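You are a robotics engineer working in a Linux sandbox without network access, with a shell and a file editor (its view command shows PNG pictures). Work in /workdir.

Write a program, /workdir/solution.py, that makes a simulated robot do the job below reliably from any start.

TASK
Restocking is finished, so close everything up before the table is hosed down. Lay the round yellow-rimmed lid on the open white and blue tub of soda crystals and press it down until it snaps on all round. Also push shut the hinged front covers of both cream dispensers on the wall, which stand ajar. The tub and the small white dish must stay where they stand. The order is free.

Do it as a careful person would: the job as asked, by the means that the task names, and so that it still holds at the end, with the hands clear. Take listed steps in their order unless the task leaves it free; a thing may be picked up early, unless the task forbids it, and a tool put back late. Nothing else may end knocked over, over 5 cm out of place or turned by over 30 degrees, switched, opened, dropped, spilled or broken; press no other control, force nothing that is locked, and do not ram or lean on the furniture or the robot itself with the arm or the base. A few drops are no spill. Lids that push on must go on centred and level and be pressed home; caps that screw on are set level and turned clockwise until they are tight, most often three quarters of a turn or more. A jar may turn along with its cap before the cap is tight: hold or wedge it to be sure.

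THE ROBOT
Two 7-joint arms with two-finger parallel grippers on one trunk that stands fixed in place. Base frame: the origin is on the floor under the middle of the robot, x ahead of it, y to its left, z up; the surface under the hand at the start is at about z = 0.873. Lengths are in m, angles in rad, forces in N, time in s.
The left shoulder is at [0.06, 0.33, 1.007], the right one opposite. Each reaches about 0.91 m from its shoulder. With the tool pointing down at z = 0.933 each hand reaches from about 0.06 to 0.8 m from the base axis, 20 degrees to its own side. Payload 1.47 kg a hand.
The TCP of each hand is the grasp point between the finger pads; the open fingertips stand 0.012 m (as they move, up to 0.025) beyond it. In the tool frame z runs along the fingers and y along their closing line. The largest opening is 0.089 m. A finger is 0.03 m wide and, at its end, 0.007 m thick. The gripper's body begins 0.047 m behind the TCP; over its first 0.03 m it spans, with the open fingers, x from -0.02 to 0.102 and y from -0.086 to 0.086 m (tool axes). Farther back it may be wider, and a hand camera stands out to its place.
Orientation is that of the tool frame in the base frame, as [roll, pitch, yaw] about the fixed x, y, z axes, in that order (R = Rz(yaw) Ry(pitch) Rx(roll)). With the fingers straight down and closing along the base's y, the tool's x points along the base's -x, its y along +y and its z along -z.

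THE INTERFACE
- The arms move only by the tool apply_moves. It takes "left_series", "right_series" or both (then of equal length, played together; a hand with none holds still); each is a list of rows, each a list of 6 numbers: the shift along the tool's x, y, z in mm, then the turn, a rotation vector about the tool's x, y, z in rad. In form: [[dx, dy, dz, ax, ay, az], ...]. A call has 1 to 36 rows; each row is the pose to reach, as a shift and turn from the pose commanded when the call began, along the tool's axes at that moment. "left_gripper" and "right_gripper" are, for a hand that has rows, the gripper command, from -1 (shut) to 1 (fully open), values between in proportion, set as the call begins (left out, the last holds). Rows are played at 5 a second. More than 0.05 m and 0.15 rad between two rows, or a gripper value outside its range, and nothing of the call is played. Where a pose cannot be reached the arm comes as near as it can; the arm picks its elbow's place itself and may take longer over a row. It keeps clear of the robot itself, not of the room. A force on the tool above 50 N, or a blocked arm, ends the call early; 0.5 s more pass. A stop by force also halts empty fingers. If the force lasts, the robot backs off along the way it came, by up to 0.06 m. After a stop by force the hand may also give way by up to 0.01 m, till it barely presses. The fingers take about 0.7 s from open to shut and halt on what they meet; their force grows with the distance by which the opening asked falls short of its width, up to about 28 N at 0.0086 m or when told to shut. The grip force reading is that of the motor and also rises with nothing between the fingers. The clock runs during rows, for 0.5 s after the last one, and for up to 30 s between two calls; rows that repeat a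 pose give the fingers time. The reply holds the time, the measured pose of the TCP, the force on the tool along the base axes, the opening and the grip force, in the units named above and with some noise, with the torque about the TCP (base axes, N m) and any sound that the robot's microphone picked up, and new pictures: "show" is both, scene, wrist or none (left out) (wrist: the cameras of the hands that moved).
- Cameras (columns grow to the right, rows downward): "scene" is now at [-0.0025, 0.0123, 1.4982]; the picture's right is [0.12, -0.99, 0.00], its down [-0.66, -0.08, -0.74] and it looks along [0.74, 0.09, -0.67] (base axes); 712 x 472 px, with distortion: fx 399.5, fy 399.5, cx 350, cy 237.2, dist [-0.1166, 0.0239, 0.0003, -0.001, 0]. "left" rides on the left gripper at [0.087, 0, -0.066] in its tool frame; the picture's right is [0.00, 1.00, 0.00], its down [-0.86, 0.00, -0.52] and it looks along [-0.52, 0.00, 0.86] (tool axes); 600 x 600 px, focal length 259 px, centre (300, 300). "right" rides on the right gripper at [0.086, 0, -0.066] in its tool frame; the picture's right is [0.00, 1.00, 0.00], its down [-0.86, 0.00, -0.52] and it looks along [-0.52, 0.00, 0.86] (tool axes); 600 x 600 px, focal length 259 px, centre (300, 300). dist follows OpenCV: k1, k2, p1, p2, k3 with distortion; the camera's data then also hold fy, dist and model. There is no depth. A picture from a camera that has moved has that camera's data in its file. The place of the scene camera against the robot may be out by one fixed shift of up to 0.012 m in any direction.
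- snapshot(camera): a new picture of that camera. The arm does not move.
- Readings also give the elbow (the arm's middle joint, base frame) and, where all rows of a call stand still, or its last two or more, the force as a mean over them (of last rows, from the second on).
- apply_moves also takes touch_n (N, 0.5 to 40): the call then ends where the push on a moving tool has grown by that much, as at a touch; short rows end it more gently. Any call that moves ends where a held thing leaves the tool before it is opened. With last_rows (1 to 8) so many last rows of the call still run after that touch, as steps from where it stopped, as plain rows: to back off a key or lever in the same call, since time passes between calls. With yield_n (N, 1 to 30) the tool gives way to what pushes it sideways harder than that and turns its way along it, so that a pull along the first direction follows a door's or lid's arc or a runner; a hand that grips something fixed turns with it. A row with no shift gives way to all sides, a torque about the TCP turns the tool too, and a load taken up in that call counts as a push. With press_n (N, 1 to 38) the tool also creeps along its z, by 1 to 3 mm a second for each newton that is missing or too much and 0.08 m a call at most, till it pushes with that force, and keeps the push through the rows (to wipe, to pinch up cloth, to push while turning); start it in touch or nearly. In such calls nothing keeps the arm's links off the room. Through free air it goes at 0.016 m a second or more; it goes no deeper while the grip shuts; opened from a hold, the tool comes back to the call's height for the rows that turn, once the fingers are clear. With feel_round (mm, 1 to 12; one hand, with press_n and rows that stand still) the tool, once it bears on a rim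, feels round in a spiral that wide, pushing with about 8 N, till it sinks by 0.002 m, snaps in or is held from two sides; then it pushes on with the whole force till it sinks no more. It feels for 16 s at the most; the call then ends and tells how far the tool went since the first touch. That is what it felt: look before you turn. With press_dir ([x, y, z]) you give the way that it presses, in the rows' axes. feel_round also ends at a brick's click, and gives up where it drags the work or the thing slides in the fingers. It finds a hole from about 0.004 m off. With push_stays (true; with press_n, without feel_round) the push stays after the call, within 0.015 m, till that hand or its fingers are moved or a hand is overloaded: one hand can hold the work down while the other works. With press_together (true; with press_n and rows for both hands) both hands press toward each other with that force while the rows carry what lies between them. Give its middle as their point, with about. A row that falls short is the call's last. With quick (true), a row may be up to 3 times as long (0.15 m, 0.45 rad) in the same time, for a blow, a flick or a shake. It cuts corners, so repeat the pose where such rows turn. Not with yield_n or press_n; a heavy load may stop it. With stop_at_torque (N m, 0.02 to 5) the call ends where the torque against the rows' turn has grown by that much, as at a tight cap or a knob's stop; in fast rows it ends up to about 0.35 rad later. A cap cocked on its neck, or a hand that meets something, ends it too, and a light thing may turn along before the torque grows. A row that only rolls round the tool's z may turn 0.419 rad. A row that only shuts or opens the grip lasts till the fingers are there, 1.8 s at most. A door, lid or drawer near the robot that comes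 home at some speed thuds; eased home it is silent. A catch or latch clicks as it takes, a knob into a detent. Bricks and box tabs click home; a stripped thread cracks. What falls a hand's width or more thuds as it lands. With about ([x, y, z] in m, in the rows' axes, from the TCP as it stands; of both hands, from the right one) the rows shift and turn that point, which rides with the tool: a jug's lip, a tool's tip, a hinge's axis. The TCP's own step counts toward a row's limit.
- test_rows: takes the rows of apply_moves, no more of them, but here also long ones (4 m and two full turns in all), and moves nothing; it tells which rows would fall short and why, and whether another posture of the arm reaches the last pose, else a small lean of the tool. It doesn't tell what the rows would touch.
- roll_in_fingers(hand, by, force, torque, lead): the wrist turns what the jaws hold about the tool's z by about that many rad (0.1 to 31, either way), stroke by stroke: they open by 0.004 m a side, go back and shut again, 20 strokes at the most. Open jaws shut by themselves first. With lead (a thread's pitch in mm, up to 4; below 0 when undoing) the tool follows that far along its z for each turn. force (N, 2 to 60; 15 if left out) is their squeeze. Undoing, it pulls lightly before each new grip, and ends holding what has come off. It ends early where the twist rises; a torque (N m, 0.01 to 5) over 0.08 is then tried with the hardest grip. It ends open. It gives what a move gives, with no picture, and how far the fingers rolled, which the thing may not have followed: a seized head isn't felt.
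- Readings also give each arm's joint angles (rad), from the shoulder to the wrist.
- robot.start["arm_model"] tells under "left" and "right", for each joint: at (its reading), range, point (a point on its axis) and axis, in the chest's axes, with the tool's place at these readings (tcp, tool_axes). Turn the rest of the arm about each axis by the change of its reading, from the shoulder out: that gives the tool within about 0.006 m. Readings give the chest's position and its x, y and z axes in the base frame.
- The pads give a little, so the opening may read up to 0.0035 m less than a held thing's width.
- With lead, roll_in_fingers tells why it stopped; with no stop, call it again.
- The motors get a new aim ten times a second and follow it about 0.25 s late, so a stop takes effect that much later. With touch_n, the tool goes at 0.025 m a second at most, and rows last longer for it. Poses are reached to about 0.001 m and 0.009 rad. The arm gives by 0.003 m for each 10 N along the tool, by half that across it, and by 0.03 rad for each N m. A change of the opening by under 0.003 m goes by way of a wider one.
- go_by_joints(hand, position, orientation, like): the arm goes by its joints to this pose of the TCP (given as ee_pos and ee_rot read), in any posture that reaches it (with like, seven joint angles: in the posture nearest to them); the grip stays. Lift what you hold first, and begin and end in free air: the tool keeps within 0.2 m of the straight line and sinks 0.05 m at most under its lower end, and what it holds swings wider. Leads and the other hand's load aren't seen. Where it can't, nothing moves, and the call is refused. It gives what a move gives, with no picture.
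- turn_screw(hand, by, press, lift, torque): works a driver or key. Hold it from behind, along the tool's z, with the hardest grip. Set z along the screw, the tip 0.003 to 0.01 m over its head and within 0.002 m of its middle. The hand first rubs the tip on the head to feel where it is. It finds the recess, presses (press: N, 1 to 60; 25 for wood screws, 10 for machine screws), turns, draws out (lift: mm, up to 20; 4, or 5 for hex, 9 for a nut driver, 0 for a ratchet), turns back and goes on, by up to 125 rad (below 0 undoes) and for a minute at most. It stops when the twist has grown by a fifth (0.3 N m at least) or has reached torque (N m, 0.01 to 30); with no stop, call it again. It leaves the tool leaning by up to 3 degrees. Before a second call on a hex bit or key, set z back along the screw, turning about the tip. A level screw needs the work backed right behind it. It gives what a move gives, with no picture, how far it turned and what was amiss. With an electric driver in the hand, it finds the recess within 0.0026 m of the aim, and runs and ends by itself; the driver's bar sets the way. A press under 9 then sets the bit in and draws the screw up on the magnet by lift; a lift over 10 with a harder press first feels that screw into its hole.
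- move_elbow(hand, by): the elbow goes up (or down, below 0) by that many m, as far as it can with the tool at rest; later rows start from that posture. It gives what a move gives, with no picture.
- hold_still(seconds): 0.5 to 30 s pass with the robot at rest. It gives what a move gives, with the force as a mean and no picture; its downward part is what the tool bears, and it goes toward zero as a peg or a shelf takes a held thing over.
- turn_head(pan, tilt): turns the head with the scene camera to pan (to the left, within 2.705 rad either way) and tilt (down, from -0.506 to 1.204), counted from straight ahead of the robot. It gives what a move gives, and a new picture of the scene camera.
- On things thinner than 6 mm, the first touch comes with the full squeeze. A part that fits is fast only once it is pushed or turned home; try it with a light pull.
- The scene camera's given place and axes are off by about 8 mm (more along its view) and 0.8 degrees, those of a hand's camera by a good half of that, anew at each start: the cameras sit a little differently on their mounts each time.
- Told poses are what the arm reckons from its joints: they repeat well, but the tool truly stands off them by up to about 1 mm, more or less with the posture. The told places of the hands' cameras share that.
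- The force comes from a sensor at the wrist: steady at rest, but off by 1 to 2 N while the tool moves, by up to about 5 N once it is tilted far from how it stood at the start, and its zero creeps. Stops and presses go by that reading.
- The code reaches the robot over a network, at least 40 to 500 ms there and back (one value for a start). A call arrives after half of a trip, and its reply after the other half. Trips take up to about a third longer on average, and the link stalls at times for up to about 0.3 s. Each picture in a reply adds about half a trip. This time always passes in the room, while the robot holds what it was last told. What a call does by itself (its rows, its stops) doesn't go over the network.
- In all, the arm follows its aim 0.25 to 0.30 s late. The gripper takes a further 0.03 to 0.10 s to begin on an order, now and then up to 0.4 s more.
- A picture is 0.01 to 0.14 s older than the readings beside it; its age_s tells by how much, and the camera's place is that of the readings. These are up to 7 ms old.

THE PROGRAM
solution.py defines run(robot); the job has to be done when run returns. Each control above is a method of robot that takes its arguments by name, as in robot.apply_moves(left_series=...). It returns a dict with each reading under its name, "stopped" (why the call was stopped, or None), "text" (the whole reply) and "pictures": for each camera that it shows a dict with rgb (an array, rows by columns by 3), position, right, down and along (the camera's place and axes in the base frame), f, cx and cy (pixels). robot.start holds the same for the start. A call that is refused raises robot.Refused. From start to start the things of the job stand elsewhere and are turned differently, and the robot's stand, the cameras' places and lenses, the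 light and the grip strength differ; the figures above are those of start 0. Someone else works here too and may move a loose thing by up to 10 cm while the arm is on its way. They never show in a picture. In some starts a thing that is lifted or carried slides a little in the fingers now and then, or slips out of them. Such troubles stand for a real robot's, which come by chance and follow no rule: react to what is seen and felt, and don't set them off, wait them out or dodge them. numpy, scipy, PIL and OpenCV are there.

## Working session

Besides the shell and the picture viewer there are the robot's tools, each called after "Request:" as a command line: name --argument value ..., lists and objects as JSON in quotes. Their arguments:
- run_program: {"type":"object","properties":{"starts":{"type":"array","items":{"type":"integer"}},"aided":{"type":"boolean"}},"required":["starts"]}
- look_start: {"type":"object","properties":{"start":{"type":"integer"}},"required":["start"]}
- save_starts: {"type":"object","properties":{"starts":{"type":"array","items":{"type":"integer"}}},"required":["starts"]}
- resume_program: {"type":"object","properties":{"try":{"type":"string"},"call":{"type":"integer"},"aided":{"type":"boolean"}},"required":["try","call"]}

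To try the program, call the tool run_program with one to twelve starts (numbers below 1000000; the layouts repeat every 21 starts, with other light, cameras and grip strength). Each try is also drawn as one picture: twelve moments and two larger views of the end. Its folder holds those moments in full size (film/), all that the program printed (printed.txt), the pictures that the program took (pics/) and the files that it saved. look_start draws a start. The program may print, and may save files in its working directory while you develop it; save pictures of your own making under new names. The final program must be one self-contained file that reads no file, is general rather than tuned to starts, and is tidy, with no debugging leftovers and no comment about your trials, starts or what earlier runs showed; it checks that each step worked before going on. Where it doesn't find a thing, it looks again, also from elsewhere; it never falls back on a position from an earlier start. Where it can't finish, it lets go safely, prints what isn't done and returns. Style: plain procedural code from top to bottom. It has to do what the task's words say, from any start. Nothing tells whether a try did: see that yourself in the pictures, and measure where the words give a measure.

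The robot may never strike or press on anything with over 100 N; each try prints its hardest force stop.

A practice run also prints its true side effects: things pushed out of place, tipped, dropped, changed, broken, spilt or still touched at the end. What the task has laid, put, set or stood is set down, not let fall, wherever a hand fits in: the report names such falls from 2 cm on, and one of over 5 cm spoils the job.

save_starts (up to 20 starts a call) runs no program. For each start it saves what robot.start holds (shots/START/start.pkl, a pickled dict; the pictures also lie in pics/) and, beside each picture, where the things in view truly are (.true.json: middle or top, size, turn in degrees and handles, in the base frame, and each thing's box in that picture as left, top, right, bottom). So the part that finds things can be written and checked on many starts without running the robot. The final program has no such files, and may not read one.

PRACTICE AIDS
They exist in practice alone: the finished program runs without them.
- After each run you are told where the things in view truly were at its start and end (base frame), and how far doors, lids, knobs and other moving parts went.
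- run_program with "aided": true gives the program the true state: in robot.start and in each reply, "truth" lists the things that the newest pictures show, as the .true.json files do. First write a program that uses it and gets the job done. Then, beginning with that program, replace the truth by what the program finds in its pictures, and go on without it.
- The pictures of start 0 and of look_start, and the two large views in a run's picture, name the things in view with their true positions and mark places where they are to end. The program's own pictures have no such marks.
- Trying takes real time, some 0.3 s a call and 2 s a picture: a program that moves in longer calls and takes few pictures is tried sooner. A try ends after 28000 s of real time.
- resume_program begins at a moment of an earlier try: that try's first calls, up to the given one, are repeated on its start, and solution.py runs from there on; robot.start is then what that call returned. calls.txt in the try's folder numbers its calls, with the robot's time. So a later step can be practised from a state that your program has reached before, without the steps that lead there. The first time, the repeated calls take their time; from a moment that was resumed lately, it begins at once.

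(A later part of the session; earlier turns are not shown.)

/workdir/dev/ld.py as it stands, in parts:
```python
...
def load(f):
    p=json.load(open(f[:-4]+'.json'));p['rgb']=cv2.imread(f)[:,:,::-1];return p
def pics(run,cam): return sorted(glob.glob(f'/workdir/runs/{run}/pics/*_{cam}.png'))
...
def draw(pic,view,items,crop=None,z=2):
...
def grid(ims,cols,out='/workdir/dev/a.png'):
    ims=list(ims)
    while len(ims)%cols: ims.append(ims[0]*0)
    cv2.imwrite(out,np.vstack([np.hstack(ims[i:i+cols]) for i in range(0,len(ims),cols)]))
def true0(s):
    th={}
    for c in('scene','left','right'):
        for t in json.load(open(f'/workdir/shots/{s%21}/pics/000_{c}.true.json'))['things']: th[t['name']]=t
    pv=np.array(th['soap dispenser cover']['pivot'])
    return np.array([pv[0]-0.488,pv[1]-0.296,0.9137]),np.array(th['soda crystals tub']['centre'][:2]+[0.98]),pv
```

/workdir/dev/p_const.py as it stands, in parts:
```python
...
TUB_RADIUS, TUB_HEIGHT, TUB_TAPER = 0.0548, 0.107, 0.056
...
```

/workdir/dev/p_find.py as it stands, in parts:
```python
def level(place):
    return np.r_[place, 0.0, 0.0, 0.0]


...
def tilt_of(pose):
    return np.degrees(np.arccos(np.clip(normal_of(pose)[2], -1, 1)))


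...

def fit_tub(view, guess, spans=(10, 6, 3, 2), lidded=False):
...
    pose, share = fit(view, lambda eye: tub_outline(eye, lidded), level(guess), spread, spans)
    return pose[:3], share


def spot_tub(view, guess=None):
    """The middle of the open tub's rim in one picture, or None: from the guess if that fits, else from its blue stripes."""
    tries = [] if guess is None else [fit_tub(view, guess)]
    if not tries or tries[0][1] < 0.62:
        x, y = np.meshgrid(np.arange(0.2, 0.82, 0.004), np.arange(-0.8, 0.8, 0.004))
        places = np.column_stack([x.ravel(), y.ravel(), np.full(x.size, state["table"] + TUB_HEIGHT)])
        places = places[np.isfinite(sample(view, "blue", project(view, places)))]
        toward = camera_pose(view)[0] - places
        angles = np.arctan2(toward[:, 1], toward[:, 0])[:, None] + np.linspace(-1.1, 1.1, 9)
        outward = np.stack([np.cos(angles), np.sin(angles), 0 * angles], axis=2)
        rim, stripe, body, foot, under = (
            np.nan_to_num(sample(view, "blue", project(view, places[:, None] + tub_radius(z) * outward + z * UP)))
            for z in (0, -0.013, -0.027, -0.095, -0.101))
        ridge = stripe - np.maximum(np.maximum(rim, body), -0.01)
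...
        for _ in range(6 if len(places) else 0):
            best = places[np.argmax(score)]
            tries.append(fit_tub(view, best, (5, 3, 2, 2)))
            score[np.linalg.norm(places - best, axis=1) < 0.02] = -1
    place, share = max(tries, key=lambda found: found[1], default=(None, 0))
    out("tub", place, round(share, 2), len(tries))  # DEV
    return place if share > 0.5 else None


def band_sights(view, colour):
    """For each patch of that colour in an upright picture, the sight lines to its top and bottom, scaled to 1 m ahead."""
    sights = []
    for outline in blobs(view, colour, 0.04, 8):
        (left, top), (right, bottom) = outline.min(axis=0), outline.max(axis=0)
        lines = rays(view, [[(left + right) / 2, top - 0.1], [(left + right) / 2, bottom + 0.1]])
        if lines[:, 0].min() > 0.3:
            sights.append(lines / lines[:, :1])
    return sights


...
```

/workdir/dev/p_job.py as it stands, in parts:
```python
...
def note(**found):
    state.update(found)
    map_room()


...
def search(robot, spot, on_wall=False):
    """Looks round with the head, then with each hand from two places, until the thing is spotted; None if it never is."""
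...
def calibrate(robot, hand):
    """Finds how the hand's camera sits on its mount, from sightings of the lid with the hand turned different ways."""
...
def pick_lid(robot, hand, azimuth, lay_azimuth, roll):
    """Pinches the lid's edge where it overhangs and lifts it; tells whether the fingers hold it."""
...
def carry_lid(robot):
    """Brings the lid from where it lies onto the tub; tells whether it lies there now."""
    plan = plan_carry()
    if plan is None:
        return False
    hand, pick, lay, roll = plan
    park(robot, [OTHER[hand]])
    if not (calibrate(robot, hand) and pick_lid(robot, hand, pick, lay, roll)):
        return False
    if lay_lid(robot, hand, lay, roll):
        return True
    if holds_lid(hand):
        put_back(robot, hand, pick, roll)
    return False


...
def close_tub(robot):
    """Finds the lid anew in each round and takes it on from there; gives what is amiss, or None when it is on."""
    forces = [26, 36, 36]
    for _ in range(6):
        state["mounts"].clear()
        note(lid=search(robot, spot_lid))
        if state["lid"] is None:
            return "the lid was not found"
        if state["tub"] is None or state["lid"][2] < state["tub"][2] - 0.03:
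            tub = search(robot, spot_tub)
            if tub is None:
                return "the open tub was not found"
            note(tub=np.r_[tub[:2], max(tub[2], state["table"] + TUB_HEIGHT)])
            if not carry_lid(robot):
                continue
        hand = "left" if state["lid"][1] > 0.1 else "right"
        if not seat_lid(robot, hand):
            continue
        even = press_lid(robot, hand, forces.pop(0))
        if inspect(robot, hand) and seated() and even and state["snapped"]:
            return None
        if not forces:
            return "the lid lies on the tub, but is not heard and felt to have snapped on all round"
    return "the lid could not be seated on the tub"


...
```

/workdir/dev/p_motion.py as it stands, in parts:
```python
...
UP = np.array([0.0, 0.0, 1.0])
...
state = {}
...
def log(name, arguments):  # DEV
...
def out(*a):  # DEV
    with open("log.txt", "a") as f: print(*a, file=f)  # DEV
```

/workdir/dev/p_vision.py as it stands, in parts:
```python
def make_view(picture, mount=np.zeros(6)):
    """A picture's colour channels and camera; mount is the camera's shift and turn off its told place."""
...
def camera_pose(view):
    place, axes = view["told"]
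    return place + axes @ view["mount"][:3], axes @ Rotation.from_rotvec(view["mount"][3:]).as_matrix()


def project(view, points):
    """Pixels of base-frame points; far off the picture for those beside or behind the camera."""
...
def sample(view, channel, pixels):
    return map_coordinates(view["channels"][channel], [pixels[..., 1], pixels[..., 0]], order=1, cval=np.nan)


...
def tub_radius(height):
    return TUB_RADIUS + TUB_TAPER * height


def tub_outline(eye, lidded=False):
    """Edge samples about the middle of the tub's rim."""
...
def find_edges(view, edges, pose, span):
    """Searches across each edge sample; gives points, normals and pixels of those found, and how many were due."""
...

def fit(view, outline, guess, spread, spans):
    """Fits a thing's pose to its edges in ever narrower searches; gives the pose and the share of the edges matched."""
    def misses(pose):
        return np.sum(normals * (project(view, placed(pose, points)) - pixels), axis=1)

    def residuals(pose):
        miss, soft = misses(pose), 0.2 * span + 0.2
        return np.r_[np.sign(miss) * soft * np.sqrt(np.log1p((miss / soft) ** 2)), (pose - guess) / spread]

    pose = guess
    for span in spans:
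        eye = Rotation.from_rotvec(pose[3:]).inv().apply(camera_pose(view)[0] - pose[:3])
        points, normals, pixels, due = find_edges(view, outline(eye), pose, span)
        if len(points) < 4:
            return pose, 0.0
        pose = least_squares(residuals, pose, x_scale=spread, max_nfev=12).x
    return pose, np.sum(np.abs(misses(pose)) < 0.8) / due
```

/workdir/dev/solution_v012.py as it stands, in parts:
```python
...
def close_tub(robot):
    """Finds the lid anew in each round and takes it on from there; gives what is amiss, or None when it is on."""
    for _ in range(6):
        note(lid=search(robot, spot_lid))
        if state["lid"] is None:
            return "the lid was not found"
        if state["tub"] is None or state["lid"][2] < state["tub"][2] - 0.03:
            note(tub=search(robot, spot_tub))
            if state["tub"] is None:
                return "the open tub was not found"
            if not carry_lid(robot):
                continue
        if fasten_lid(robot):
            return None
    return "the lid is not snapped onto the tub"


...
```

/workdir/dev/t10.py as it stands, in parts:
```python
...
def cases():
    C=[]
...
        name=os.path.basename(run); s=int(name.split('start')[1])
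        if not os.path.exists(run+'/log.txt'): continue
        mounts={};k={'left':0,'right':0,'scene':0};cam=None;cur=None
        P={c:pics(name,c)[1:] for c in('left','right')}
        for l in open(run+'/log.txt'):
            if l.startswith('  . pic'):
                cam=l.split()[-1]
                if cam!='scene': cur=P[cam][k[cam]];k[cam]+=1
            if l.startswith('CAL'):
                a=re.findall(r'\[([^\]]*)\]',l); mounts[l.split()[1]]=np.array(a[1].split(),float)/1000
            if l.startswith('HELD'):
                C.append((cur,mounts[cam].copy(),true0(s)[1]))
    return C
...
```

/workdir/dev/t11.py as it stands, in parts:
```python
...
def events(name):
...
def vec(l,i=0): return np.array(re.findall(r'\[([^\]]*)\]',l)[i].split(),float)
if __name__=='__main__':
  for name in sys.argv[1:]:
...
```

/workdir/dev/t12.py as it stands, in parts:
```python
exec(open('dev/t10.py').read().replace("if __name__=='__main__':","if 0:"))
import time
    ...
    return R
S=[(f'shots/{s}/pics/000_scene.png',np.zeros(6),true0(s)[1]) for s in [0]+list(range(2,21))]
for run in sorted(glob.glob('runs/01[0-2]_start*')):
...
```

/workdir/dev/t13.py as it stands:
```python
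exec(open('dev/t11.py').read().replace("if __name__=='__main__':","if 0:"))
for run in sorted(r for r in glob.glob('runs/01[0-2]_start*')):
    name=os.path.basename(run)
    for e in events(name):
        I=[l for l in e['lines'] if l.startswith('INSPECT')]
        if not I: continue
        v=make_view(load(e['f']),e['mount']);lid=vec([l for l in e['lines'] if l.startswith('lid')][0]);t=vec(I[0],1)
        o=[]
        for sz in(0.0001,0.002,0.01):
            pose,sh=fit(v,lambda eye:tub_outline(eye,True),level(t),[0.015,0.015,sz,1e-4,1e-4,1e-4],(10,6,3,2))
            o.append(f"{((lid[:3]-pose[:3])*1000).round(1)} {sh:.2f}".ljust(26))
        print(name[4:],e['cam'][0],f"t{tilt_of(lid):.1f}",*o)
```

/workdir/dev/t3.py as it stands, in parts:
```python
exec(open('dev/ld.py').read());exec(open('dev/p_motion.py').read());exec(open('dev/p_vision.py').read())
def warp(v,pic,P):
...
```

View /tmp/m2.png

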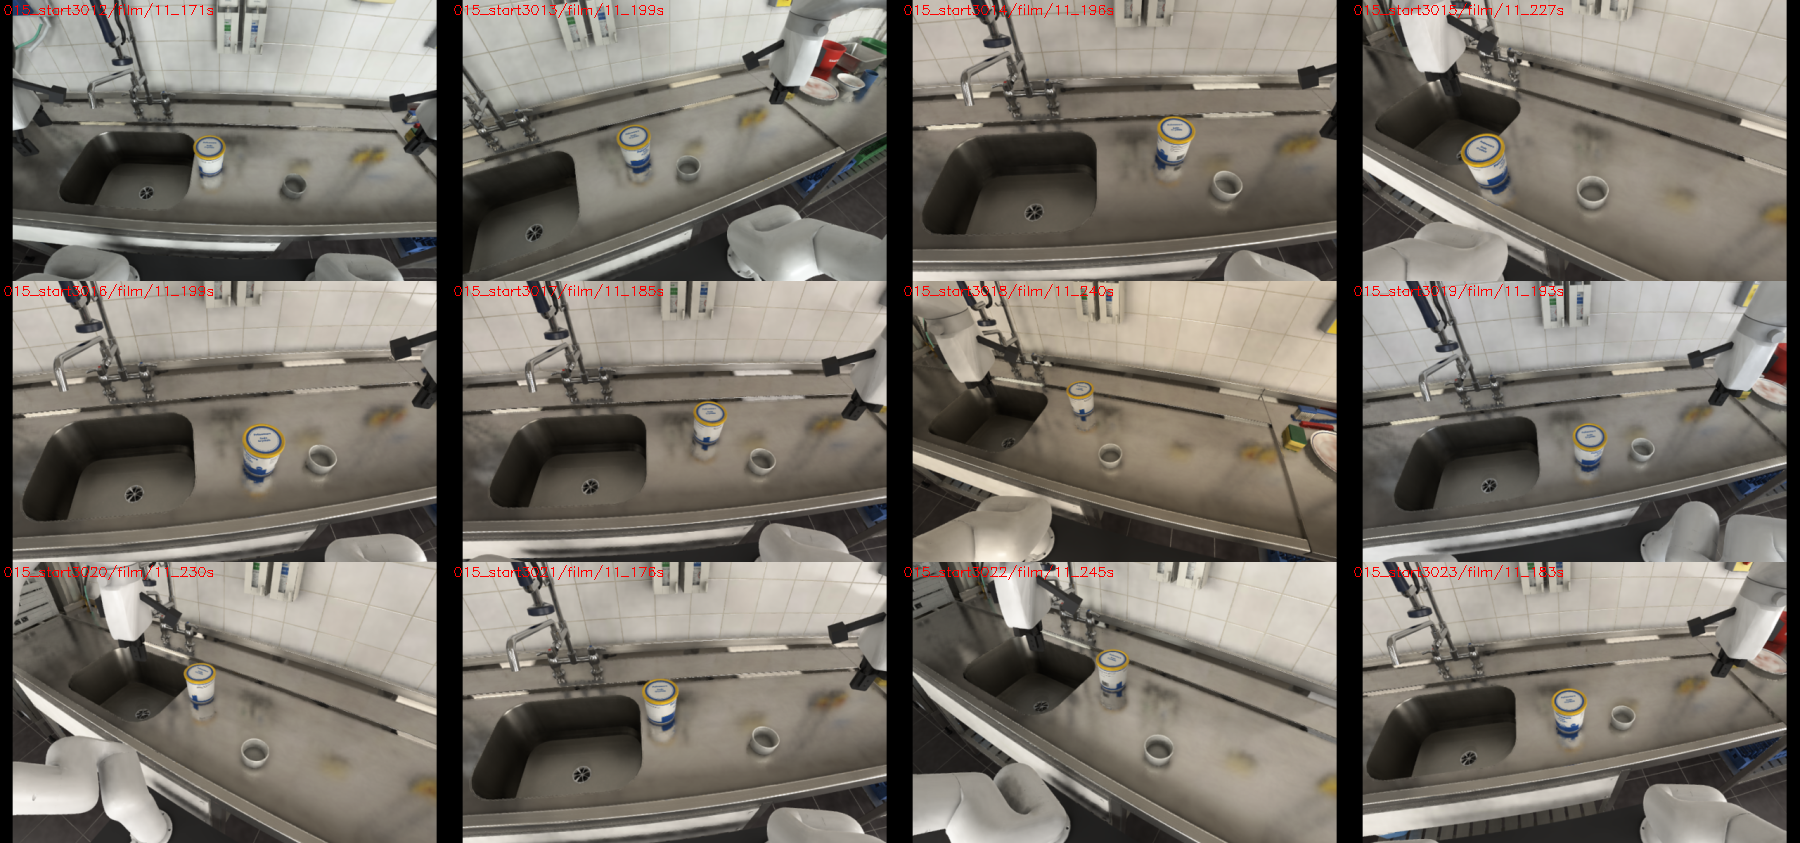

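```bash
cd /workdir && cat > dev/t14.py <<'EOF'
exec(open('dev/t11.py').read().replace("if __name__=='__main__':","if 0:"))
ims=[]
for name in('015_start3015','015_start3021'):
    t=true0(int(name.split('start')[1]))[1]
    for e in events(name):
        if any(l.startswith('HELD') for l in e['lines']):
            p=load(e['f']);v=make_view(p,e['mount']);pl,sh=fit_tub(v,t);print(e['f'][-30:],e['lines'][0].strip(),((pl-t)*1000).round(1),sh)
            eye=camera_pose(v)[0]-pl
            for ed in tub_outline(eye):
                pts,n,px,due=find_edges(v,[ed],level(pl),2)
                print('   ',len(ed[0]),len(pts),int((np.abs(np.sum(n*(project(v,pts+pl)-px),axis=1))<0.8).sum()),end=';')
            print()
            ims.append(cv2.resize(draw(p,v,[(tub_outline,level(pl))],z=2),(640,640),interpolation=cv2.INTER_AREA))
grid(ims,3)
EOF
python dev/t14.py; grep -E "^tub" runs/015_start3015/log.txt
```

```text
5_start3015/pics/036_right.png tub [0.3197 0.4436 0.9808] 0.36 7 [-0.6  0.7 -0. ] 0.7529411764705882
    28 28 22;    90 89 69;    26 26 11;    26 26 26;    23 0 0;    23 0 0;
5_start3015/pics/039_right.png tub [0.3127 0.4508 0.9802] 0.76 7 [-0.3  0.8  0.2] 0.7647058823529411
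    28 28 24;    90 90 70;    26 26 10;    26 26 26;    23 0 0;    22 0 0;
5_start3015/pics/041_right.png tub [0.3129 0.4506 0.9803] 0.7 1 [-0.1  0.6  0.3] 0.7
    28 28 25;    90 88 62;    27 27 13;    27 27 27;    25 3 2;    25 11 10;
5_start3021/pics/035_right.png tub [ 0.5413 -0.0453  0.9806] 0.74 7 [-0.7 -0.3  0.6] 0.7354497354497355
    28 28 18;    90 90 61;    27 27 27;    27 27 27;    25 7 4;    24 5 2;
5_start3021/pics/037_right.png tub [ 0.5415 -0.0456  0.9811] 0.55 7 [-0.4 -0.7  1.2] 0.555045871559633
    28 28 25;    90 89 37;    27 27 26;    27 27 17;    25 11 11;    25 21 5;
tub [0.2927 0.4502 0.9961] 0.82 6
tub [0.3197 0.4436 0.9808] 0.36 7
tub [0.2932 0.4516 0.9946] 0.56 6
tub [0.3127 0.4508 0.9802] 0.76 7
tub [0.3129 0.4506 0.9803] 0.7 1
```

View /workdir/dev/a.png

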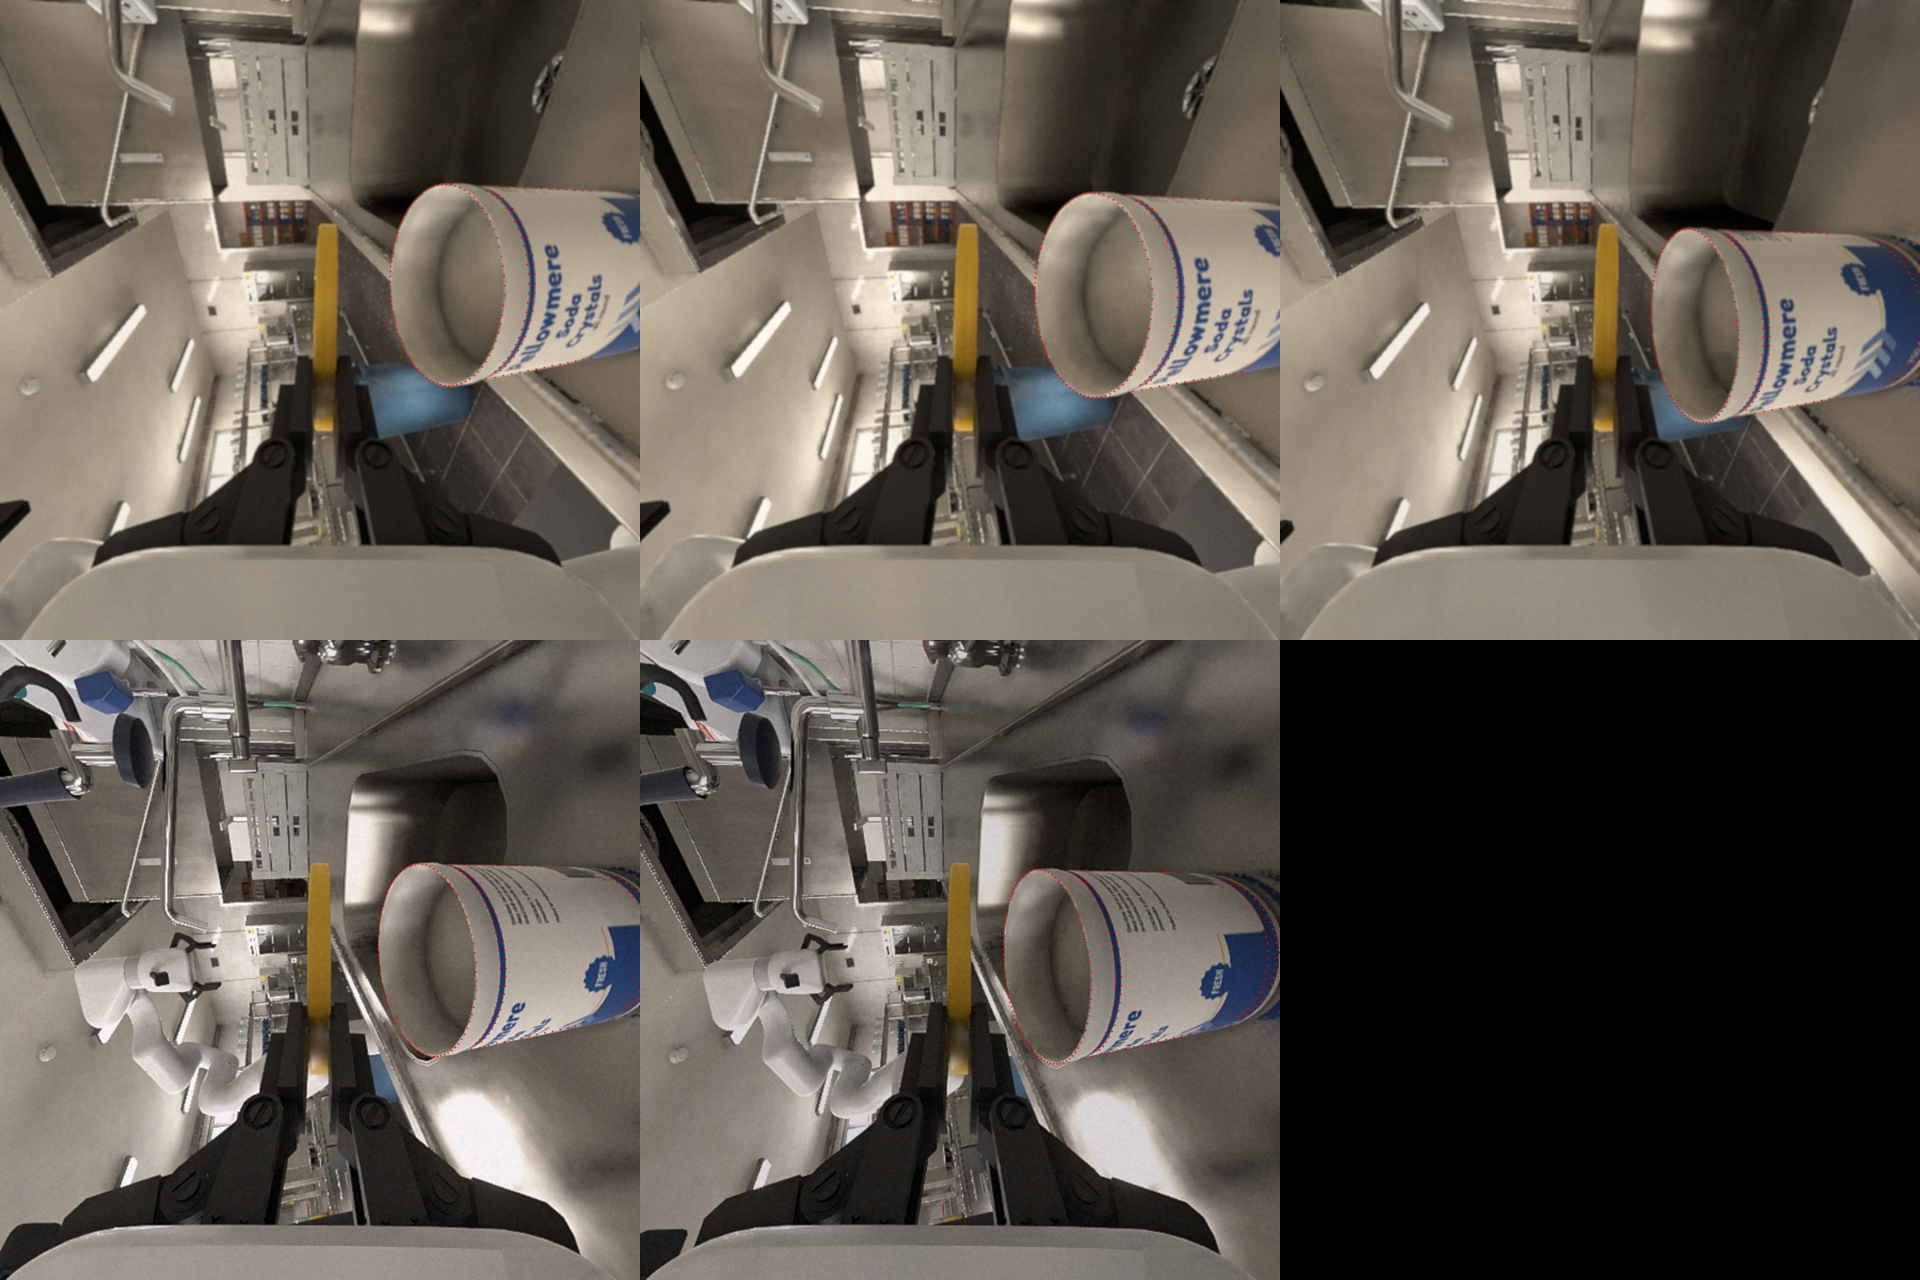

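```bash
cd /workdir && python - <<'EOF'
def sub(f,a,b):
    s=open(f).read(); assert s.count(a)==1,(f,a,s.count(a)); open(f,'w').write(s.replace(a,b))
F='dev/p_find.py';V='dev/p_vision.py'
sub(F,'''def fit_tub(view, guess, spans=(10, 6, 3, 2), lidded=False):
    spread = [0.015, 0.015, 0.002 if lidded else 0.015, 0.0001, 0.0001, 0.0001]
    pose, share = fit(view, lambda eye: tub_outline(eye, lidded), level(guess), spread, spans)
''','''def fit_tub(view, guess, lidded=False):
    millimetre = 0.001 * view["focal"][0] / np.linalg.norm(camera_pose(view)[0] - guess)
    spans = [max(2, round(width * millimetre)) for width in (10, 6, 4, 2, 1, 1)]
    spread = [0.015, 0.015, 0.002 if lidded else 0.015, 0.0001, 0.0001, 0.0001]
    pose, share = fit(view, lambda eye: tub_outline(eye, lidded), level(guess), spread, spans, max(0.8, 0.6 * millimetre))
''')
sub(F,"fit_tub(view, best, (5, 3, 2, 2))","fit_tub(view, best)")
sub(V,"def fit(view, outline, guess, spread, spans):","def fit(view, outline, guess, spread, spans, tolerance=0.8):")
sub(V,"np.abs(misses(pose)) < 0.8)","np.abs(misses(pose)) < tolerance)")
EOF
cat > dev/t15.py <<'EOF'
exec(open('dev/t10.py').read().replace("if __name__=='__main__':","if 0:"))
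from multiprocessing import Pool
S=[(f'shots/{s}/pics/000_scene.png',np.zeros(6),true0(s)[1]) for s in [0]+list(range(2,21))]
for run in sorted(r for r in glob.glob('runs/0[1-9][0-9]_start*') if not r.endswith('start0')):
    n=os.path.basename(run)
    if len(pics(n,'scene'))>3: S.append((pics(n,'scene')[3],np.zeros(6),true0(int(n.split('start')[1]))[1]))
_fit=fit_tub
def job(c):
    global fit_tub
    f,m,t=c;v=make_view(load(f),m);T=[]
    def rec(*a,**k): r=_fit(*a,**k);T.append(r);return r
    fit_tub=rec
    rng=np.random.default_rng(len(f)+int(f[-13:-10]))
    p=spot_tub(v,t+rng.normal(0,0.012,3) if 'right' in f else None)
    tol=0.005 if 'right' in f else 0.04
    good=[s for q,s in T if np.linalg.norm(q-t)<tol];bad=[s for q,s in T if np.linalg.norm(q-t)>=tol]
    return f[-32:],None if p is None else ((p-t)*1000).round(1),max(good,default=0),max(bad,default=0)
for CC in(C,S):
    with Pool(4) as P: R=P.map(job,CC)
    print(len(R),'good',np.sort([r[2] for r in R])[:10].round(2),'bad',np.sort([r[3] for r in R])[-10:].round(2))
    E=np.array([r[1] for r in R if r[1] is not None]);print(E.mean(0),E.std(0),np.abs(E).max(0),len(E))
    for r in R:
        if r[2]<0.6 or r[3]>0.5: print(r)
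EOF
nproc; time python dev/t15.py
```

```text
2
72 good [0.   0.59 0.61 0.62 0.63 0.63 0.63 0.64 0.64 0.65] bad [0.35 0.36 0.39 0.39 0.39 0.4  0.42 0.42 0.44 0.44]
[0.0352 0.0408 0.4859] [0.7374 0.5698 0.9233] [2.3 1.3 3.9] 71
('015_start3015/pics/036_right.png', None, 0, np.float64(0.35119047619047616))
('015_start3021/pics/037_right.png', array([-0.4, -0.9,  1.3]), np.float64(0.5871559633027523), np.float64(0.3))
51 good [0.62 0.65 0.68 0.69 0.69 0.69 0.69 0.7  0.71 0.72] bad [0.36 0.37 0.37 0.37 0.38 0.39 0.4  0.41 0.46 0.5 ]
[2.8235 0.7471 2.3333] [11.8878  9.4049 10.2982] [28.5 26.2 21.6] 51
real	0m44.587s
user	1m20.224s
sys	0m4.653s
```

```bash
cd /workdir && cat > dev/t16.py <<'EOF'
exec(open('dev/t10.py').read().replace("if __name__=='__main__':","if 0:"))
f,m,t=[c for c in C if '3015/pics/036' in c[0]][0]
view=make_view(load(f),m)
x, y = np.meshgrid(np.arange(0.2, 0.82, 0.004), np.arange(-0.8, 0.8, 0.004))
places = np.column_stack([x.ravel(), y.ravel(), np.full(x.size, 0.873 + TUB_HEIGHT)])
places = places[np.isfinite(sample(view, "blue", project(view, places)))]
toward = camera_pose(view)[0] - places
angles = np.arctan2(toward[:, 1], toward[:, 0])[:, None] + np.linspace(-1.1, 1.1, 9)
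outward = np.stack([np.cos(angles), np.sin(angles), 0 * angles], axis=2)
rim, stripe, body, foot, under = (np.nan_to_num(sample(view, "blue", project(view, places[:, None] + tub_radius(z) * outward + z * UP))) for z in (0, -0.013, -0.027, -0.095, -0.101))
ridge = stripe - np.maximum(np.maximum(rim, body), -0.01)
score = np.clip(ridge, -0.01, 0.04).sum(axis=1) + 0.5 * np.clip(np.maximum(foot, under), -0.02, 0.03).sum(axis=1)
d=np.linalg.norm(places-t,axis=1)
for i in np.argsort(d)[:5]: print((places[i]-t)*1000,score[i].round(3),ridge[i].round(2),stripe[i].round(2),body[i].round(2))
for _ in range(6):
    i=np.argmax(score);best=places[i];r=fit_tub(view,best);print((best-t)*1000,score[i].round(3),ridge[i].round(2),(r[0]-t)*1000,r[1]);score[np.linalg.norm(places - best, axis=1) < 0.02] = -1
EOF
python dev/t16.py
```

```text
[-1. -2.  0.] 0.118 [-0.09 -0.01  0.02 -0.    0.01  0.03  0.04  0.03  0.01] [0.01 0.02 0.03 0.01 0.01 0.03 0.04 0.04 0.01] [-0.01  0.01  0.01  0.    0.    0.   -0.   -0.   -0.  ]
[-1.  2.  0.] 0.108 [ 0.01 -0.01 -0.02 -0.04 -0.05  0.03  0.04  0.02  0.  ] [0.02 0.03 0.05 0.05 0.06 0.05 0.04 0.02 0.01] [ 0.01  0.04  0.07  0.09  0.11  0.01 -0.   -0.01 -0.  ]
[ 3. -2.  0.] -0.002 [ 0.    0.02  0.01 -0.04 -0.   -0.   -0.   -0.02 -0.02] [ 0.02  0.03  0.02  0.    0.   -0.   -0.01 -0.02 -0.03] [ 0.01  0.01  0.01  0.04 -0.   -0.   -0.01 -0.01 -0.03]
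[3. 2. 0.] 0.086 [-0.02 -0.06 -0.05  0.05  0.11  0.04 -0.   -0.02 -0.03] [ 0.01  0.01  0.03  0.12  0.13  0.04 -0.   -0.01 -0.04] [ 0.03  0.07  0.08  0.06  0.02 -0.   -0.   -0.01 -0.03]
[-5. -2.  0.] 0.038 [-0.14 -0.01  0.01  0.02  0.11 -0.04 -0.   -0.   -0.04] [ 0.01 -0.01  0.01  0.02  0.13  0.07 -0.   -0.    0.  ] [-0.01 -0.01  0.01  0.    0.02  0.11 -0.   -0.01  0.04]
[ 35. -14.   0.] 0.125 [-0.09  0.04  0.11  0.05  0.09 -0.02 -0.02 -0.01  0.  ] [ 33.7233 -13.5981   0.2186] 0.23376623376623376
[ 7. -6.  0.] 0.124 [-0.03  0.03  0.07  0.08  0.07 -0.06 -0.   -0.02 -0.02] [ 4.7213 -8.0414  2.3771] 0.35119047619047616
[-21. -26.   0.] 0.119 [-0.   -0.01  0.02 -0.02  0.05  0.14  0.13 -0.   -0.01] [-20.7324 -27.5664  -0.6409] 0.17177914110429449
[-37. -66.   0.] 0.105 [-0.   -0.    0.    0.    0.    0.12  0.08  0.06 -0.14] [-40.707  -61.4666   0.2285] 0.18815331010452963
[-33.  54.   0.] 0.083 [-0.11 -0.01 -0.01 -0.01 -0.01 -0.   -0.   -0.01  0.01] [-29.5974  50.0521   2.9666] 0.21367521367521367
[ 83. -26.   0.] 0.081 [0.12 0.   0.07 0.   0.   0.   0.   0.   0.  ] [ 77.888  -16.4836  -6.8167] 0.10526315789473684
```

```bash
cd /workdir && cat > dev/t17.py <<'EOF'
exec(open('dev/t15.py').read().split("_fit=fit_tub")[0])
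def cands(view,n,table):
    x, y = np.meshgrid(np.arange(0.2, 0.82, 0.004), np.arange(-0.8, 0.8, 0.004))
    places = np.column_stack([x.ravel(), y.ravel(), np.full(x.size, table + TUB_HEIGHT)])
    places = places[np.isfinite(sample(view, "blue", project(view, places)))]
    toward = camera_pose(view)[0] - places
    angles = np.arctan2(toward[:, 1], toward[:, 0])[:, None] + np.linspace(-1.1, 1.1, 9)
    outward = np.stack([np.cos(angles), np.sin(angles), 0 * angles], axis=2)
    g=lambda z:np.nan_to_num(sample(view, "blue", project(view, places[:, None] + tub_radius(z) * outward + z * UP)))
    rim, s1,s2,s3,s0,s4, b20, body, foot, under = (g(z) for z in (0, -0.0105,-0.013,-0.0155,-0.009,-0.017,-0.021, -0.027, -0.095, -0.101))
    B=np.clip(np.maximum(foot, under), -0.02, 0.03).sum(axis=1)
    s=np.max([s1,s2,s3],axis=0);sw=np.max([s0,s1,s2,s3,s4],axis=0)
    sc=lambda s,b,c:np.clip(s-np.maximum(np.maximum(rim,b),-0.01),-0.01,c).sum(axis=1)+0.5*B
    R={}
    for m,score in dict(now=sc(s2,body,0.04),m3=sc(s,body,0.04),m3b=sc(s,np.minimum(body,b20),0.04),m3c=sc(s,np.minimum(body,b20),0.025),m5=sc(sw,np.minimum(body,b20),0.03)).items():
        score=score.copy();L=[]
        for _ in range(n):
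            best = places[np.argmax(score)];L.append(best);score[np.linalg.norm(places - best, axis=1) < 0.012] = -1
        R[m]=np.array(L)
    return R
def job(c):
    f,m,t=c;v=make_view(load(f),m);tol=0.007 if 'right' in f else 0.04;o={}
    for k,L in cands(v,12,0.873+np.random.default_rng(int(f[-13:-10])).normal(0,0.001)).items():
        d=np.linalg.norm(L-t,axis=1);o[k]=int(np.argmax(d<tol)) if d.min()<tol else 99
    return o
for CC in(C,S):
    with Pool(2) as P: R=P.map(job,CC)
    for k in R[0]: print(k,sorted([r[k] for r in R])[-12:])
E=[]
for run in sorted(r for r in glob.glob('runs/01[0-25]_start*')):
    L=open(run+'/log.txt').read().split('\n');l0,t0,_=true0(int(run.split('start')[1]))
    g=lambda k:np.array(re.findall(r'\[([^\]]*)\]',[l for l in L if l.startswith(k)][0])[0].split(),float)[:3]
    E.append(np.r_[g('tub')-t0,(g('tub')-t0)-(g('lid')-l0)]*1000)
E=np.array(E);print(E.std(0),np.abs(E).max(0))
EOF
time python dev/t17.py
```

```text
now [0, 0, 0, 0, 0, 0, 0, 1, 1, 1, 1, 5]
m3 [0, 0, 0, 0, 0, 0, 0, 0, 0, 0, 0, 99]
m3b [0, 0, 0, 0, 0, 0, 0, 0, 0, 0, 0, 1]
m3c [0, 0, 0, 0, 0, 0, 0, 0, 0, 0, 0, 5]
m5 [0, 0, 0, 0, 0, 0, 0, 0, 0, 0, 0, 3]
now [0, 0, 0, 0, 0, 0, 0, 0, 0, 1, 1, 1]
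m3 [0, 0, 0, 0, 0, 0, 0, 0, 0, 1, 1, 1]
m3b [0, 0, 0, 0, 0, 0, 0, 0, 0, 1, 1, 1]
m3c [0, 0, 0, 0, 0, 0, 0, 0, 0, 0, 0, 0]
m5 [0, 0, 0, 0, 0, 0, 0, 0, 0, 0, 0, 0]
[11.5397  9.4633 11.3437  2.0863  1.3912  3.0489] [28.  26.2 21.5  6.6  4.9  7.1]
real	0m33.237s
user	0m49.647s
sys	0m10.214s
```

```bash
cd /workdir && python - <<'EOF'
def sub(f,a,b):
    s=open(f).read(); assert s.count(a)==1,(f,a,s.count(a)); open(f,'w').write(s.replace(a,b))
F='dev/p_find.py';J='dev/p_job.py'
s=open(F).read();a=s.index("def spot_tub");b=s.index("def band_sights")
s=s[:a]+'''def likely_tubs(view):
    """Up to six places over the table at which a tub's blue stripes would lie on blue, the likeliest first."""
    def blue(*heights):
        rings = [places[:, None] + tub_radius(z) * outward + z * UP for z in heights]
        return np.nan_to_num(sample(view, "blue", project(view, np.array(rings))))

    x, y = np.meshgrid(np.arange(0.2, 0.82, 0.004), np.arange(-0.8, 0.8, 0.004))
    places = np.column_stack([x.ravel(), y.ravel(), np.full(x.size, state["table"] + TUB_HEIGHT)])
    places = places[np.isfinite(sample(view, "blue", project(view, places)))]
    toward = camera_pose(view)[0] - places
    angles = np.arctan2(toward[:, 1], toward[:, 0])[:, None] + np.linspace(-1.1, 1.1, 9)
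    outward = np.stack([np.cos(angles), np.sin(angles), 0 * angles], axis=2)
    beside = np.maximum(blue(0)[0], blue(-0.021, -0.027).min(axis=0))
    stripe = blue(-0.0105, -0.013, -0.0155).max(axis=0) - np.maximum(beside, -0.01)
    foot = blue(-0.095, -0.101).max(axis=0)
    score = np.clip(stripe, -0.01, 0.04).sum(axis=1) + 0.5 * np.clip(foot, -0.02, 0.03).sum(axis=1)
    likely = []
    for _ in range(min(6, len(places))):
        likely.append(places[np.argmax(score)])
        score[np.linalg.norm(places - likely[-1], axis=1) < 0.012] = -1
    return likely


def spot_tub(view, guess=None):
    """The middle of the open tub's rim in one picture, or None: from the guess if that fits, else from its stripes."""
    tries = [] if guess is None else [fit_tub(view, guess)]
    if not tries or tries[0][1] < 0.62:
        tries += [fit_tub(view, place) for place in likely_tubs(view)]
    place, share = max(tries, key=lambda found: found[1], default=(None, 0))
    out("tub", place, round(share, 2), len(tries))  # DEV
    return place if share > 0.52 else None


'''+s[b:]
open(F,'w').write(s)
sub(J,'''            tub = search(robot, spot_tub)
            if tub is None:
                return "the open tub was not found"
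            note(tub=np.r_[tub[:2], max(tub[2], state["table"] + TUB_HEIGHT)])
''','''            note(tub=search(robot, spot_tub))
            if state["tub"] is None:
                return "the open tub was not found"
''')
sub(J,'''    if not (calibrate(robot, hand) and pick_lid(robot, hand, pick, lay, roll)):
        return False
''','''    from_afar = state["lid"]
    if not calibrate(robot, hand):
        return False
    head_error = np.clip(from_afar[:3] - state["lid"][:3], -0.03, 0.03)
    note(tub=state["tub"] - head_error)
    if not pick_lid(robot, hand, pick, lay, roll):
        return False
''')
EOF
time python dev/t15.py; python dev/t13.py 2>&1 | tail -1; cat > dev/t18.py <<'EOF'
exec(open('dev/t11.py').read().replace("if __name__=='__main__':","if 0:"))
R=[]
for run in sorted(r for r in glob.glob('runs/01[0-25]_start*')):
    name=os.path.basename(run)
    for e in events(name):
        I=[l for l in e['lines'] if l.startswith('INSPECT')]
        if not I: continue
        v=make_view(load(e['f']),e['mount']);lid=vec([l for l in e['lines'] if l.startswith('lid')][0]);t=vec(I[0],1)
        p,sh=fit_tub(v,np.r_[t[:2]+[0.003,-0.003],0.98],lidded=True);R.append([*((lid[:3]-p)*1000),tilt_of(lid),sh])
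R=np.array(R);G=R[R[:,3]<1.8];print(len(G),G.min(0),G.max(0));print(R[R[:,3]>=1.8])
EOF
python dev/t18.py
```

```text
72 good [0.59 0.61 0.62 0.63 0.64 0.64 0.65 0.66 0.66 0.67] bad [0.38 0.39 0.39 0.39 0.4  0.4  0.42 0.42 0.44 0.47]
[0.0486 0.0319 0.5028] [0.7803 0.6164 0.9517] [2.3 2.1 3.9] 72
('015_start3021/pics/037_right.png', array([-0.4, -0.9,  1.3]), np.float64(0.5871559633027523), np.float64(0.324))
51 good [0.62 0.66 0.68 0.69 0.69 0.69 0.69 0.7  0.71 0.72] bad [0.32 0.32 0.32 0.33 0.33 0.34 0.34 0.36 0.36 0.36]
[2.8235 0.749  2.3314] [11.8903  9.4048 10.2951] [28.5 26.2 21.6] 51
start2013 r t0.2 [ 0.1 -0.1 -0.8] 0.67      [ 0.1 -0.1 -0.8] 0.67      [ 0.1 -0.1 -0.8] 0.67     
62 [-0.6811 -1.2726 -2.1343  0.0309  0.6098] [0.8298 1.0123 1.0272 0.8242 0.9306]
[[-0.3456  0.1807  2.0689  2.8927  0.8902]
 [-0.5751  1.9149  2.6961  3.2017  0.8659]
 [-0.77    1.8772  2.394   3.1138  0.9146]
 [ 0.1278  0.9358  3.463   3.1755  0.7805]
 [ 0.4064  0.7883  3.3244  2.8397  0.7927]
 [-0.0796  1.2427  3.3326  3.2846  0.7531]
 [ 0.2634  0.4365  2.2422  2.6779  0.76  ]]
real	0m49.664s
user	1m27.464s
sys	0m7.244s
```

```bash
cd /workdir && grep -l press_together runs/*/solution.py; f=$(grep -l press_together runs/*/solution.py | tail -1); grep -n -B25 -A14 press_together $f | cut -c1-220 | tail -70; d=$(dirname $f); tail -30 $d/printed.txt | cut -c1-330; ls $d
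```

```text
runs/005_start0/solution.py
44-def move2(robot,L,Rr,n,tag='',**kw):
45-    a=rows_to('left',*L,n);b=rows_to('right',*Rr,n)
46-    S['r']=robot.apply_moves(left_series=a+[a[-1]],right_series=b+[b[-1]],**kw)
47-    rep('left',tag);rep('right',tag)
48-def shift2(robot,d,n,tag='',**kw):
49-    pl,Rl=pose(S['r'],'left');pr,Rr=pose(S['r'],'right')
50-    move2(robot,(pl+d,Rl),(pr+d,Rr),n,tag,**kw)
51-def run(robot):
52-    S['r']=robot.start
53-    lid=np.array([0.37,0.15,0.9135]);tub=np.array([0.571,0.32,0.98])
54-    a=np.radians(70);u=np.array([np.cos(a),np.sin(a),0]);up=np.array([0,0,1.])
55-    w=0.04;t=np.radians(45)
56-    RR=frame(u*np.sin(t)-up*np.cos(t),up);RL=frame(-up,u)
57-    rr=np.sqrt(0.059**2-(w/2)**2)
58-    def poses(c,gap):
59-        pr=c-u*(rr+gap)-RR[:,2]*tipoff(w)-RR[:,0]*0.015
60-        pl=c+u*(rr+gap+0.015)+up*(tipoff(w)-0.008)
61-        return (pl,RL),(pr,RR)
62-    L,R=poses(lid+up*0.12,0.02)
63-    S['r']=robot.go_by_joints(hand='right',position=R[0].tolist(),orientation=Rot.from_matrix(R[1]).as_euler('xyz').tolist(),like=[0.9,0.3,0,1.5,0,1,0]);rep('right')
64-    S['r']=robot.go_by_joints(hand='left',position=L[0].tolist(),orientation=Rot.from_matrix(L[1]).as_euler('xyz').tolist(),like=[0.3,-0.3,0,2,0,1.3,-1.5]);rep('left')
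65-    move2(robot,*poses(lid,0.008),8,'down',left_gripper=g(w),right_gripper=g(w),show='both');tr('lid')
66-    move2(robot,*poses(lid,0.001),4,'near')
67-    def about(): 
68-        p,R=pose(S['r'],'right');return (R.T@((RR[:,2]*tipoff(w)+RR[:,0]*0.015+u*rr))).tolist()
69:    kw=dict(press_n=8,press_together=True)
70-    shift2(robot,0*up,5,'press',about=about(),show='scene',**kw);tr('lid')
71-    shift2(robot,0.1*up,10,'lift',about=about(),show='both',**kw);tr('lid')
72-    c=np.array(truth('lid')['centre'])
73-    shift2(robot,(tub-c)*[1,1,0],20,'carry',about=about(),show='both',**kw);tr('lid','soda crystals tub')
74-    c=np.array(truth('lid')['centre'])
75-    shift2(robot,(tub+up*0.01-c),6,'low',about=about(),show='scene',**kw);tr('lid','soda crystals tub')
76-    c=np.array(truth('lid')['centre'])
77-    shift2(robot,(tub-up*0.000-c),6,'seat',about=about(),show='both',**kw);tr('lid','soda crystals tub')
78-    pl,_=pose(S['r'],'left');pr,_=pose(S['r'],'right')
79-    move2(robot,(pl+u*0.015,RL),(pr-u*0.015,RR),4,'open',show='scene');tr('lid','soda crystals tub')
80-    move2(robot,(pl+u*0.015+up*0.08,RL),(pr-u*0.2+up*0.1,RR),8,'away',show='scene');tr('lid','soda crystals tub')
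81-    move(robot,'left',tub+up*0.04,RL,grip=-1)
82-    move(robot,'left',tub+up*0.01,RL,step=0.002,touch_n=3,show='scene');tr('lid','soda crystals tub')
83-    for f in(8,15,22,30,38):
    T soda crystals tub [0.571, 0.32, 0.927] tilt 0 [0.873, 0.98]  {'yaw': 66.0}
seat l [0.6555, 0.4097, 1.0695] q [-2.6, -0.9, 1.67, 1.04, 0.93, 1.83, 0.67] F [0.2, -0.3, 0.2] w 0.0403 0.0 right hand out of reach, approached as far as the arm can: row 1 (row 1: the arm is stretched; short by 0.034 
seat r [0.601, 0.3193, 1.0494] q [0.79, 1.08, 0.11, 0.5, 0.25, 0.85, -0.51] F [1.3, -1.0, 0.4] w 0.0395 0.1 right hand out of reach, approached as far as the arm can: row 1 (row 1: the arm is stretched; short by 0.034 
    T lid [0.421, 0.189, 0.903] tilt 26 [0.862, 0.943]  {'yaw': -99.0}
    T soda crystals tub [0.571, 0.32, 0.927] tilt 0 [0.873, 0.98]  {'yaw': 66.0}
open l [0.6602, 0.425, 1.0694] q [-2.67, -0.91, 1.69, 0.99, 0.94, 1.84, 0.66] F [-0.2, 0.2, 0.1] w 0.0403 0.1
open r [0.596, 0.3048, 1.049] q [0.76, 0.9, 0.13, 0.82, 0.29, 0.72, -0.56] F [1.1, -0.7, 0.6] w 0.0395 0.1
    T lid [0.421, 0.189, 0.903] tilt 26 [0.862, 0.943]  {'yaw': -99.0}
    T soda crystals tub [0.571, 0.32, 0.927] tilt 0 [0.873, 0.98]  {'yaw': 66.0}
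away l [0.6587, 0.4238, 1.1353] q [-3.03, -0.89, 1.84, 0.45, 1.03, 2.06, 0.84] F [-0.4, 0.0, 0.6] w 0.0403 0.1 left hand out of reach, approached as far as the arm can: row 7 (row 7: joint 1 at its end (1 is at the should
away r [0.5413, 0.153, 1.136] q [0.51, 0.23, 0.23, 1.58, 0.5, 0.68, -0.8] F [0.8, -0.9, 0.4] w 0.0395 0.1 left hand out of reach, approached as far as the arm can: row 7 (row 7: joint 1 at its end (1 is at the should
    T lid [0.421, 0.189, 0.903] tilt 26 [0.862, 0.943]  {'yaw': -99.0}
    T soda crystals tub [0.571, 0.32, 0.927] tilt 0 [0.873, 0.98]  {'yaw': 66.0}
 l [0.5713, 0.3199, 1.0199] q [-1.98, -0.97, 1.36, 1.68, 0.94, 1.69, 0.61] F [0.0, 0.1, 0.4] w 0.0 20.4
 l [0.5707, 0.3206, 0.9903] q [-1.96, -1.01, 1.38, 1.74, 0.98, 1.64, 0.58] F [0.1, 0.0, 0.0] w 0.0 19.9
    T lid [0.421, 0.189, 0.903] tilt 26 [0.862, 0.943]  {'yaw': -99.0}
    T soda crystals tub [0.571, 0.32, 0.927] tilt 0 [0.873, 0.98]  {'yaw': 66.0}
press8 l [0.571, 0.3203, 0.9693] q [-1.95, -1.03, 1.4, 1.79, 1.0, 1.6, 0.57] F [0.1, 0.2, 0.5] w 0.0 19.6
    T lid [0.421, 0.189, 0.903] tilt 26 [0.862, 0.943]  {'yaw': -99.0}
press15 l [0.5718, 0.3206, 0.9417] q [-1.94, -1.05, 1.44, 1.84, 1.04, 1.54, 0.56] F [-0.7, -0.9, 13.6] w 0.0 21.7
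    T lid [0.421, 0.189, 0.903] tilt 26 [0.862, 0.943]  {'yaw': -99.0}
press22 l [0.572, 0.3208, 0.9416] q [-1.94, -1.06, 1.44, 1.84, 1.04, 1.53, 0.56] F [-4.0, -1.4, 22.2] w 0.0 21.8
    T lid [0.421, 0.189, 0.903] tilt 26 [0.862, 0.943]  {'yaw': -99.0}
press30 l [0.5723, 0.321, 0.9415] q [-1.94, -1.06, 1.44, 1.84, 1.04, 1.53, 0.56] F [-3.2, -2.4, 28.7] w 0.0 21.9
    T lid [0.421, 0.189, 0.903] tilt 26 [0.862, 0.943]  {'yaw': -99.0}
press38 l [0.5724, 0.3213, 0.9416] q [-1.94, -1.06, 1.45, 1.84, 1.04, 1.53, 0.56] F [-6.1, -3.3, 36.9] w 0.0 22.1
    T lid [0.421, 0.189, 0.903] tilt 26 [0.862, 0.943]  {'yaw': -99.0}
 l [0.5707, 0.3213, 1.0579] q [-2.02, -0.9, 1.35, 1.57, 0.89, 1.76, 0.64] F [-0.1, 0.1, -0.2] w 0.0 21.1
    T lid [0.421, 0.189, 0.903] tilt 26 [0.862, 0.943]  {'yaw': -99.0}
    T soda crystals tub [0.571, 0.32, 0.927] tilt 0 [0.873, 0.98]  {'yaw': 66.0}
calls.txt
film
film.png
pics
printed.txt
solution.py
```

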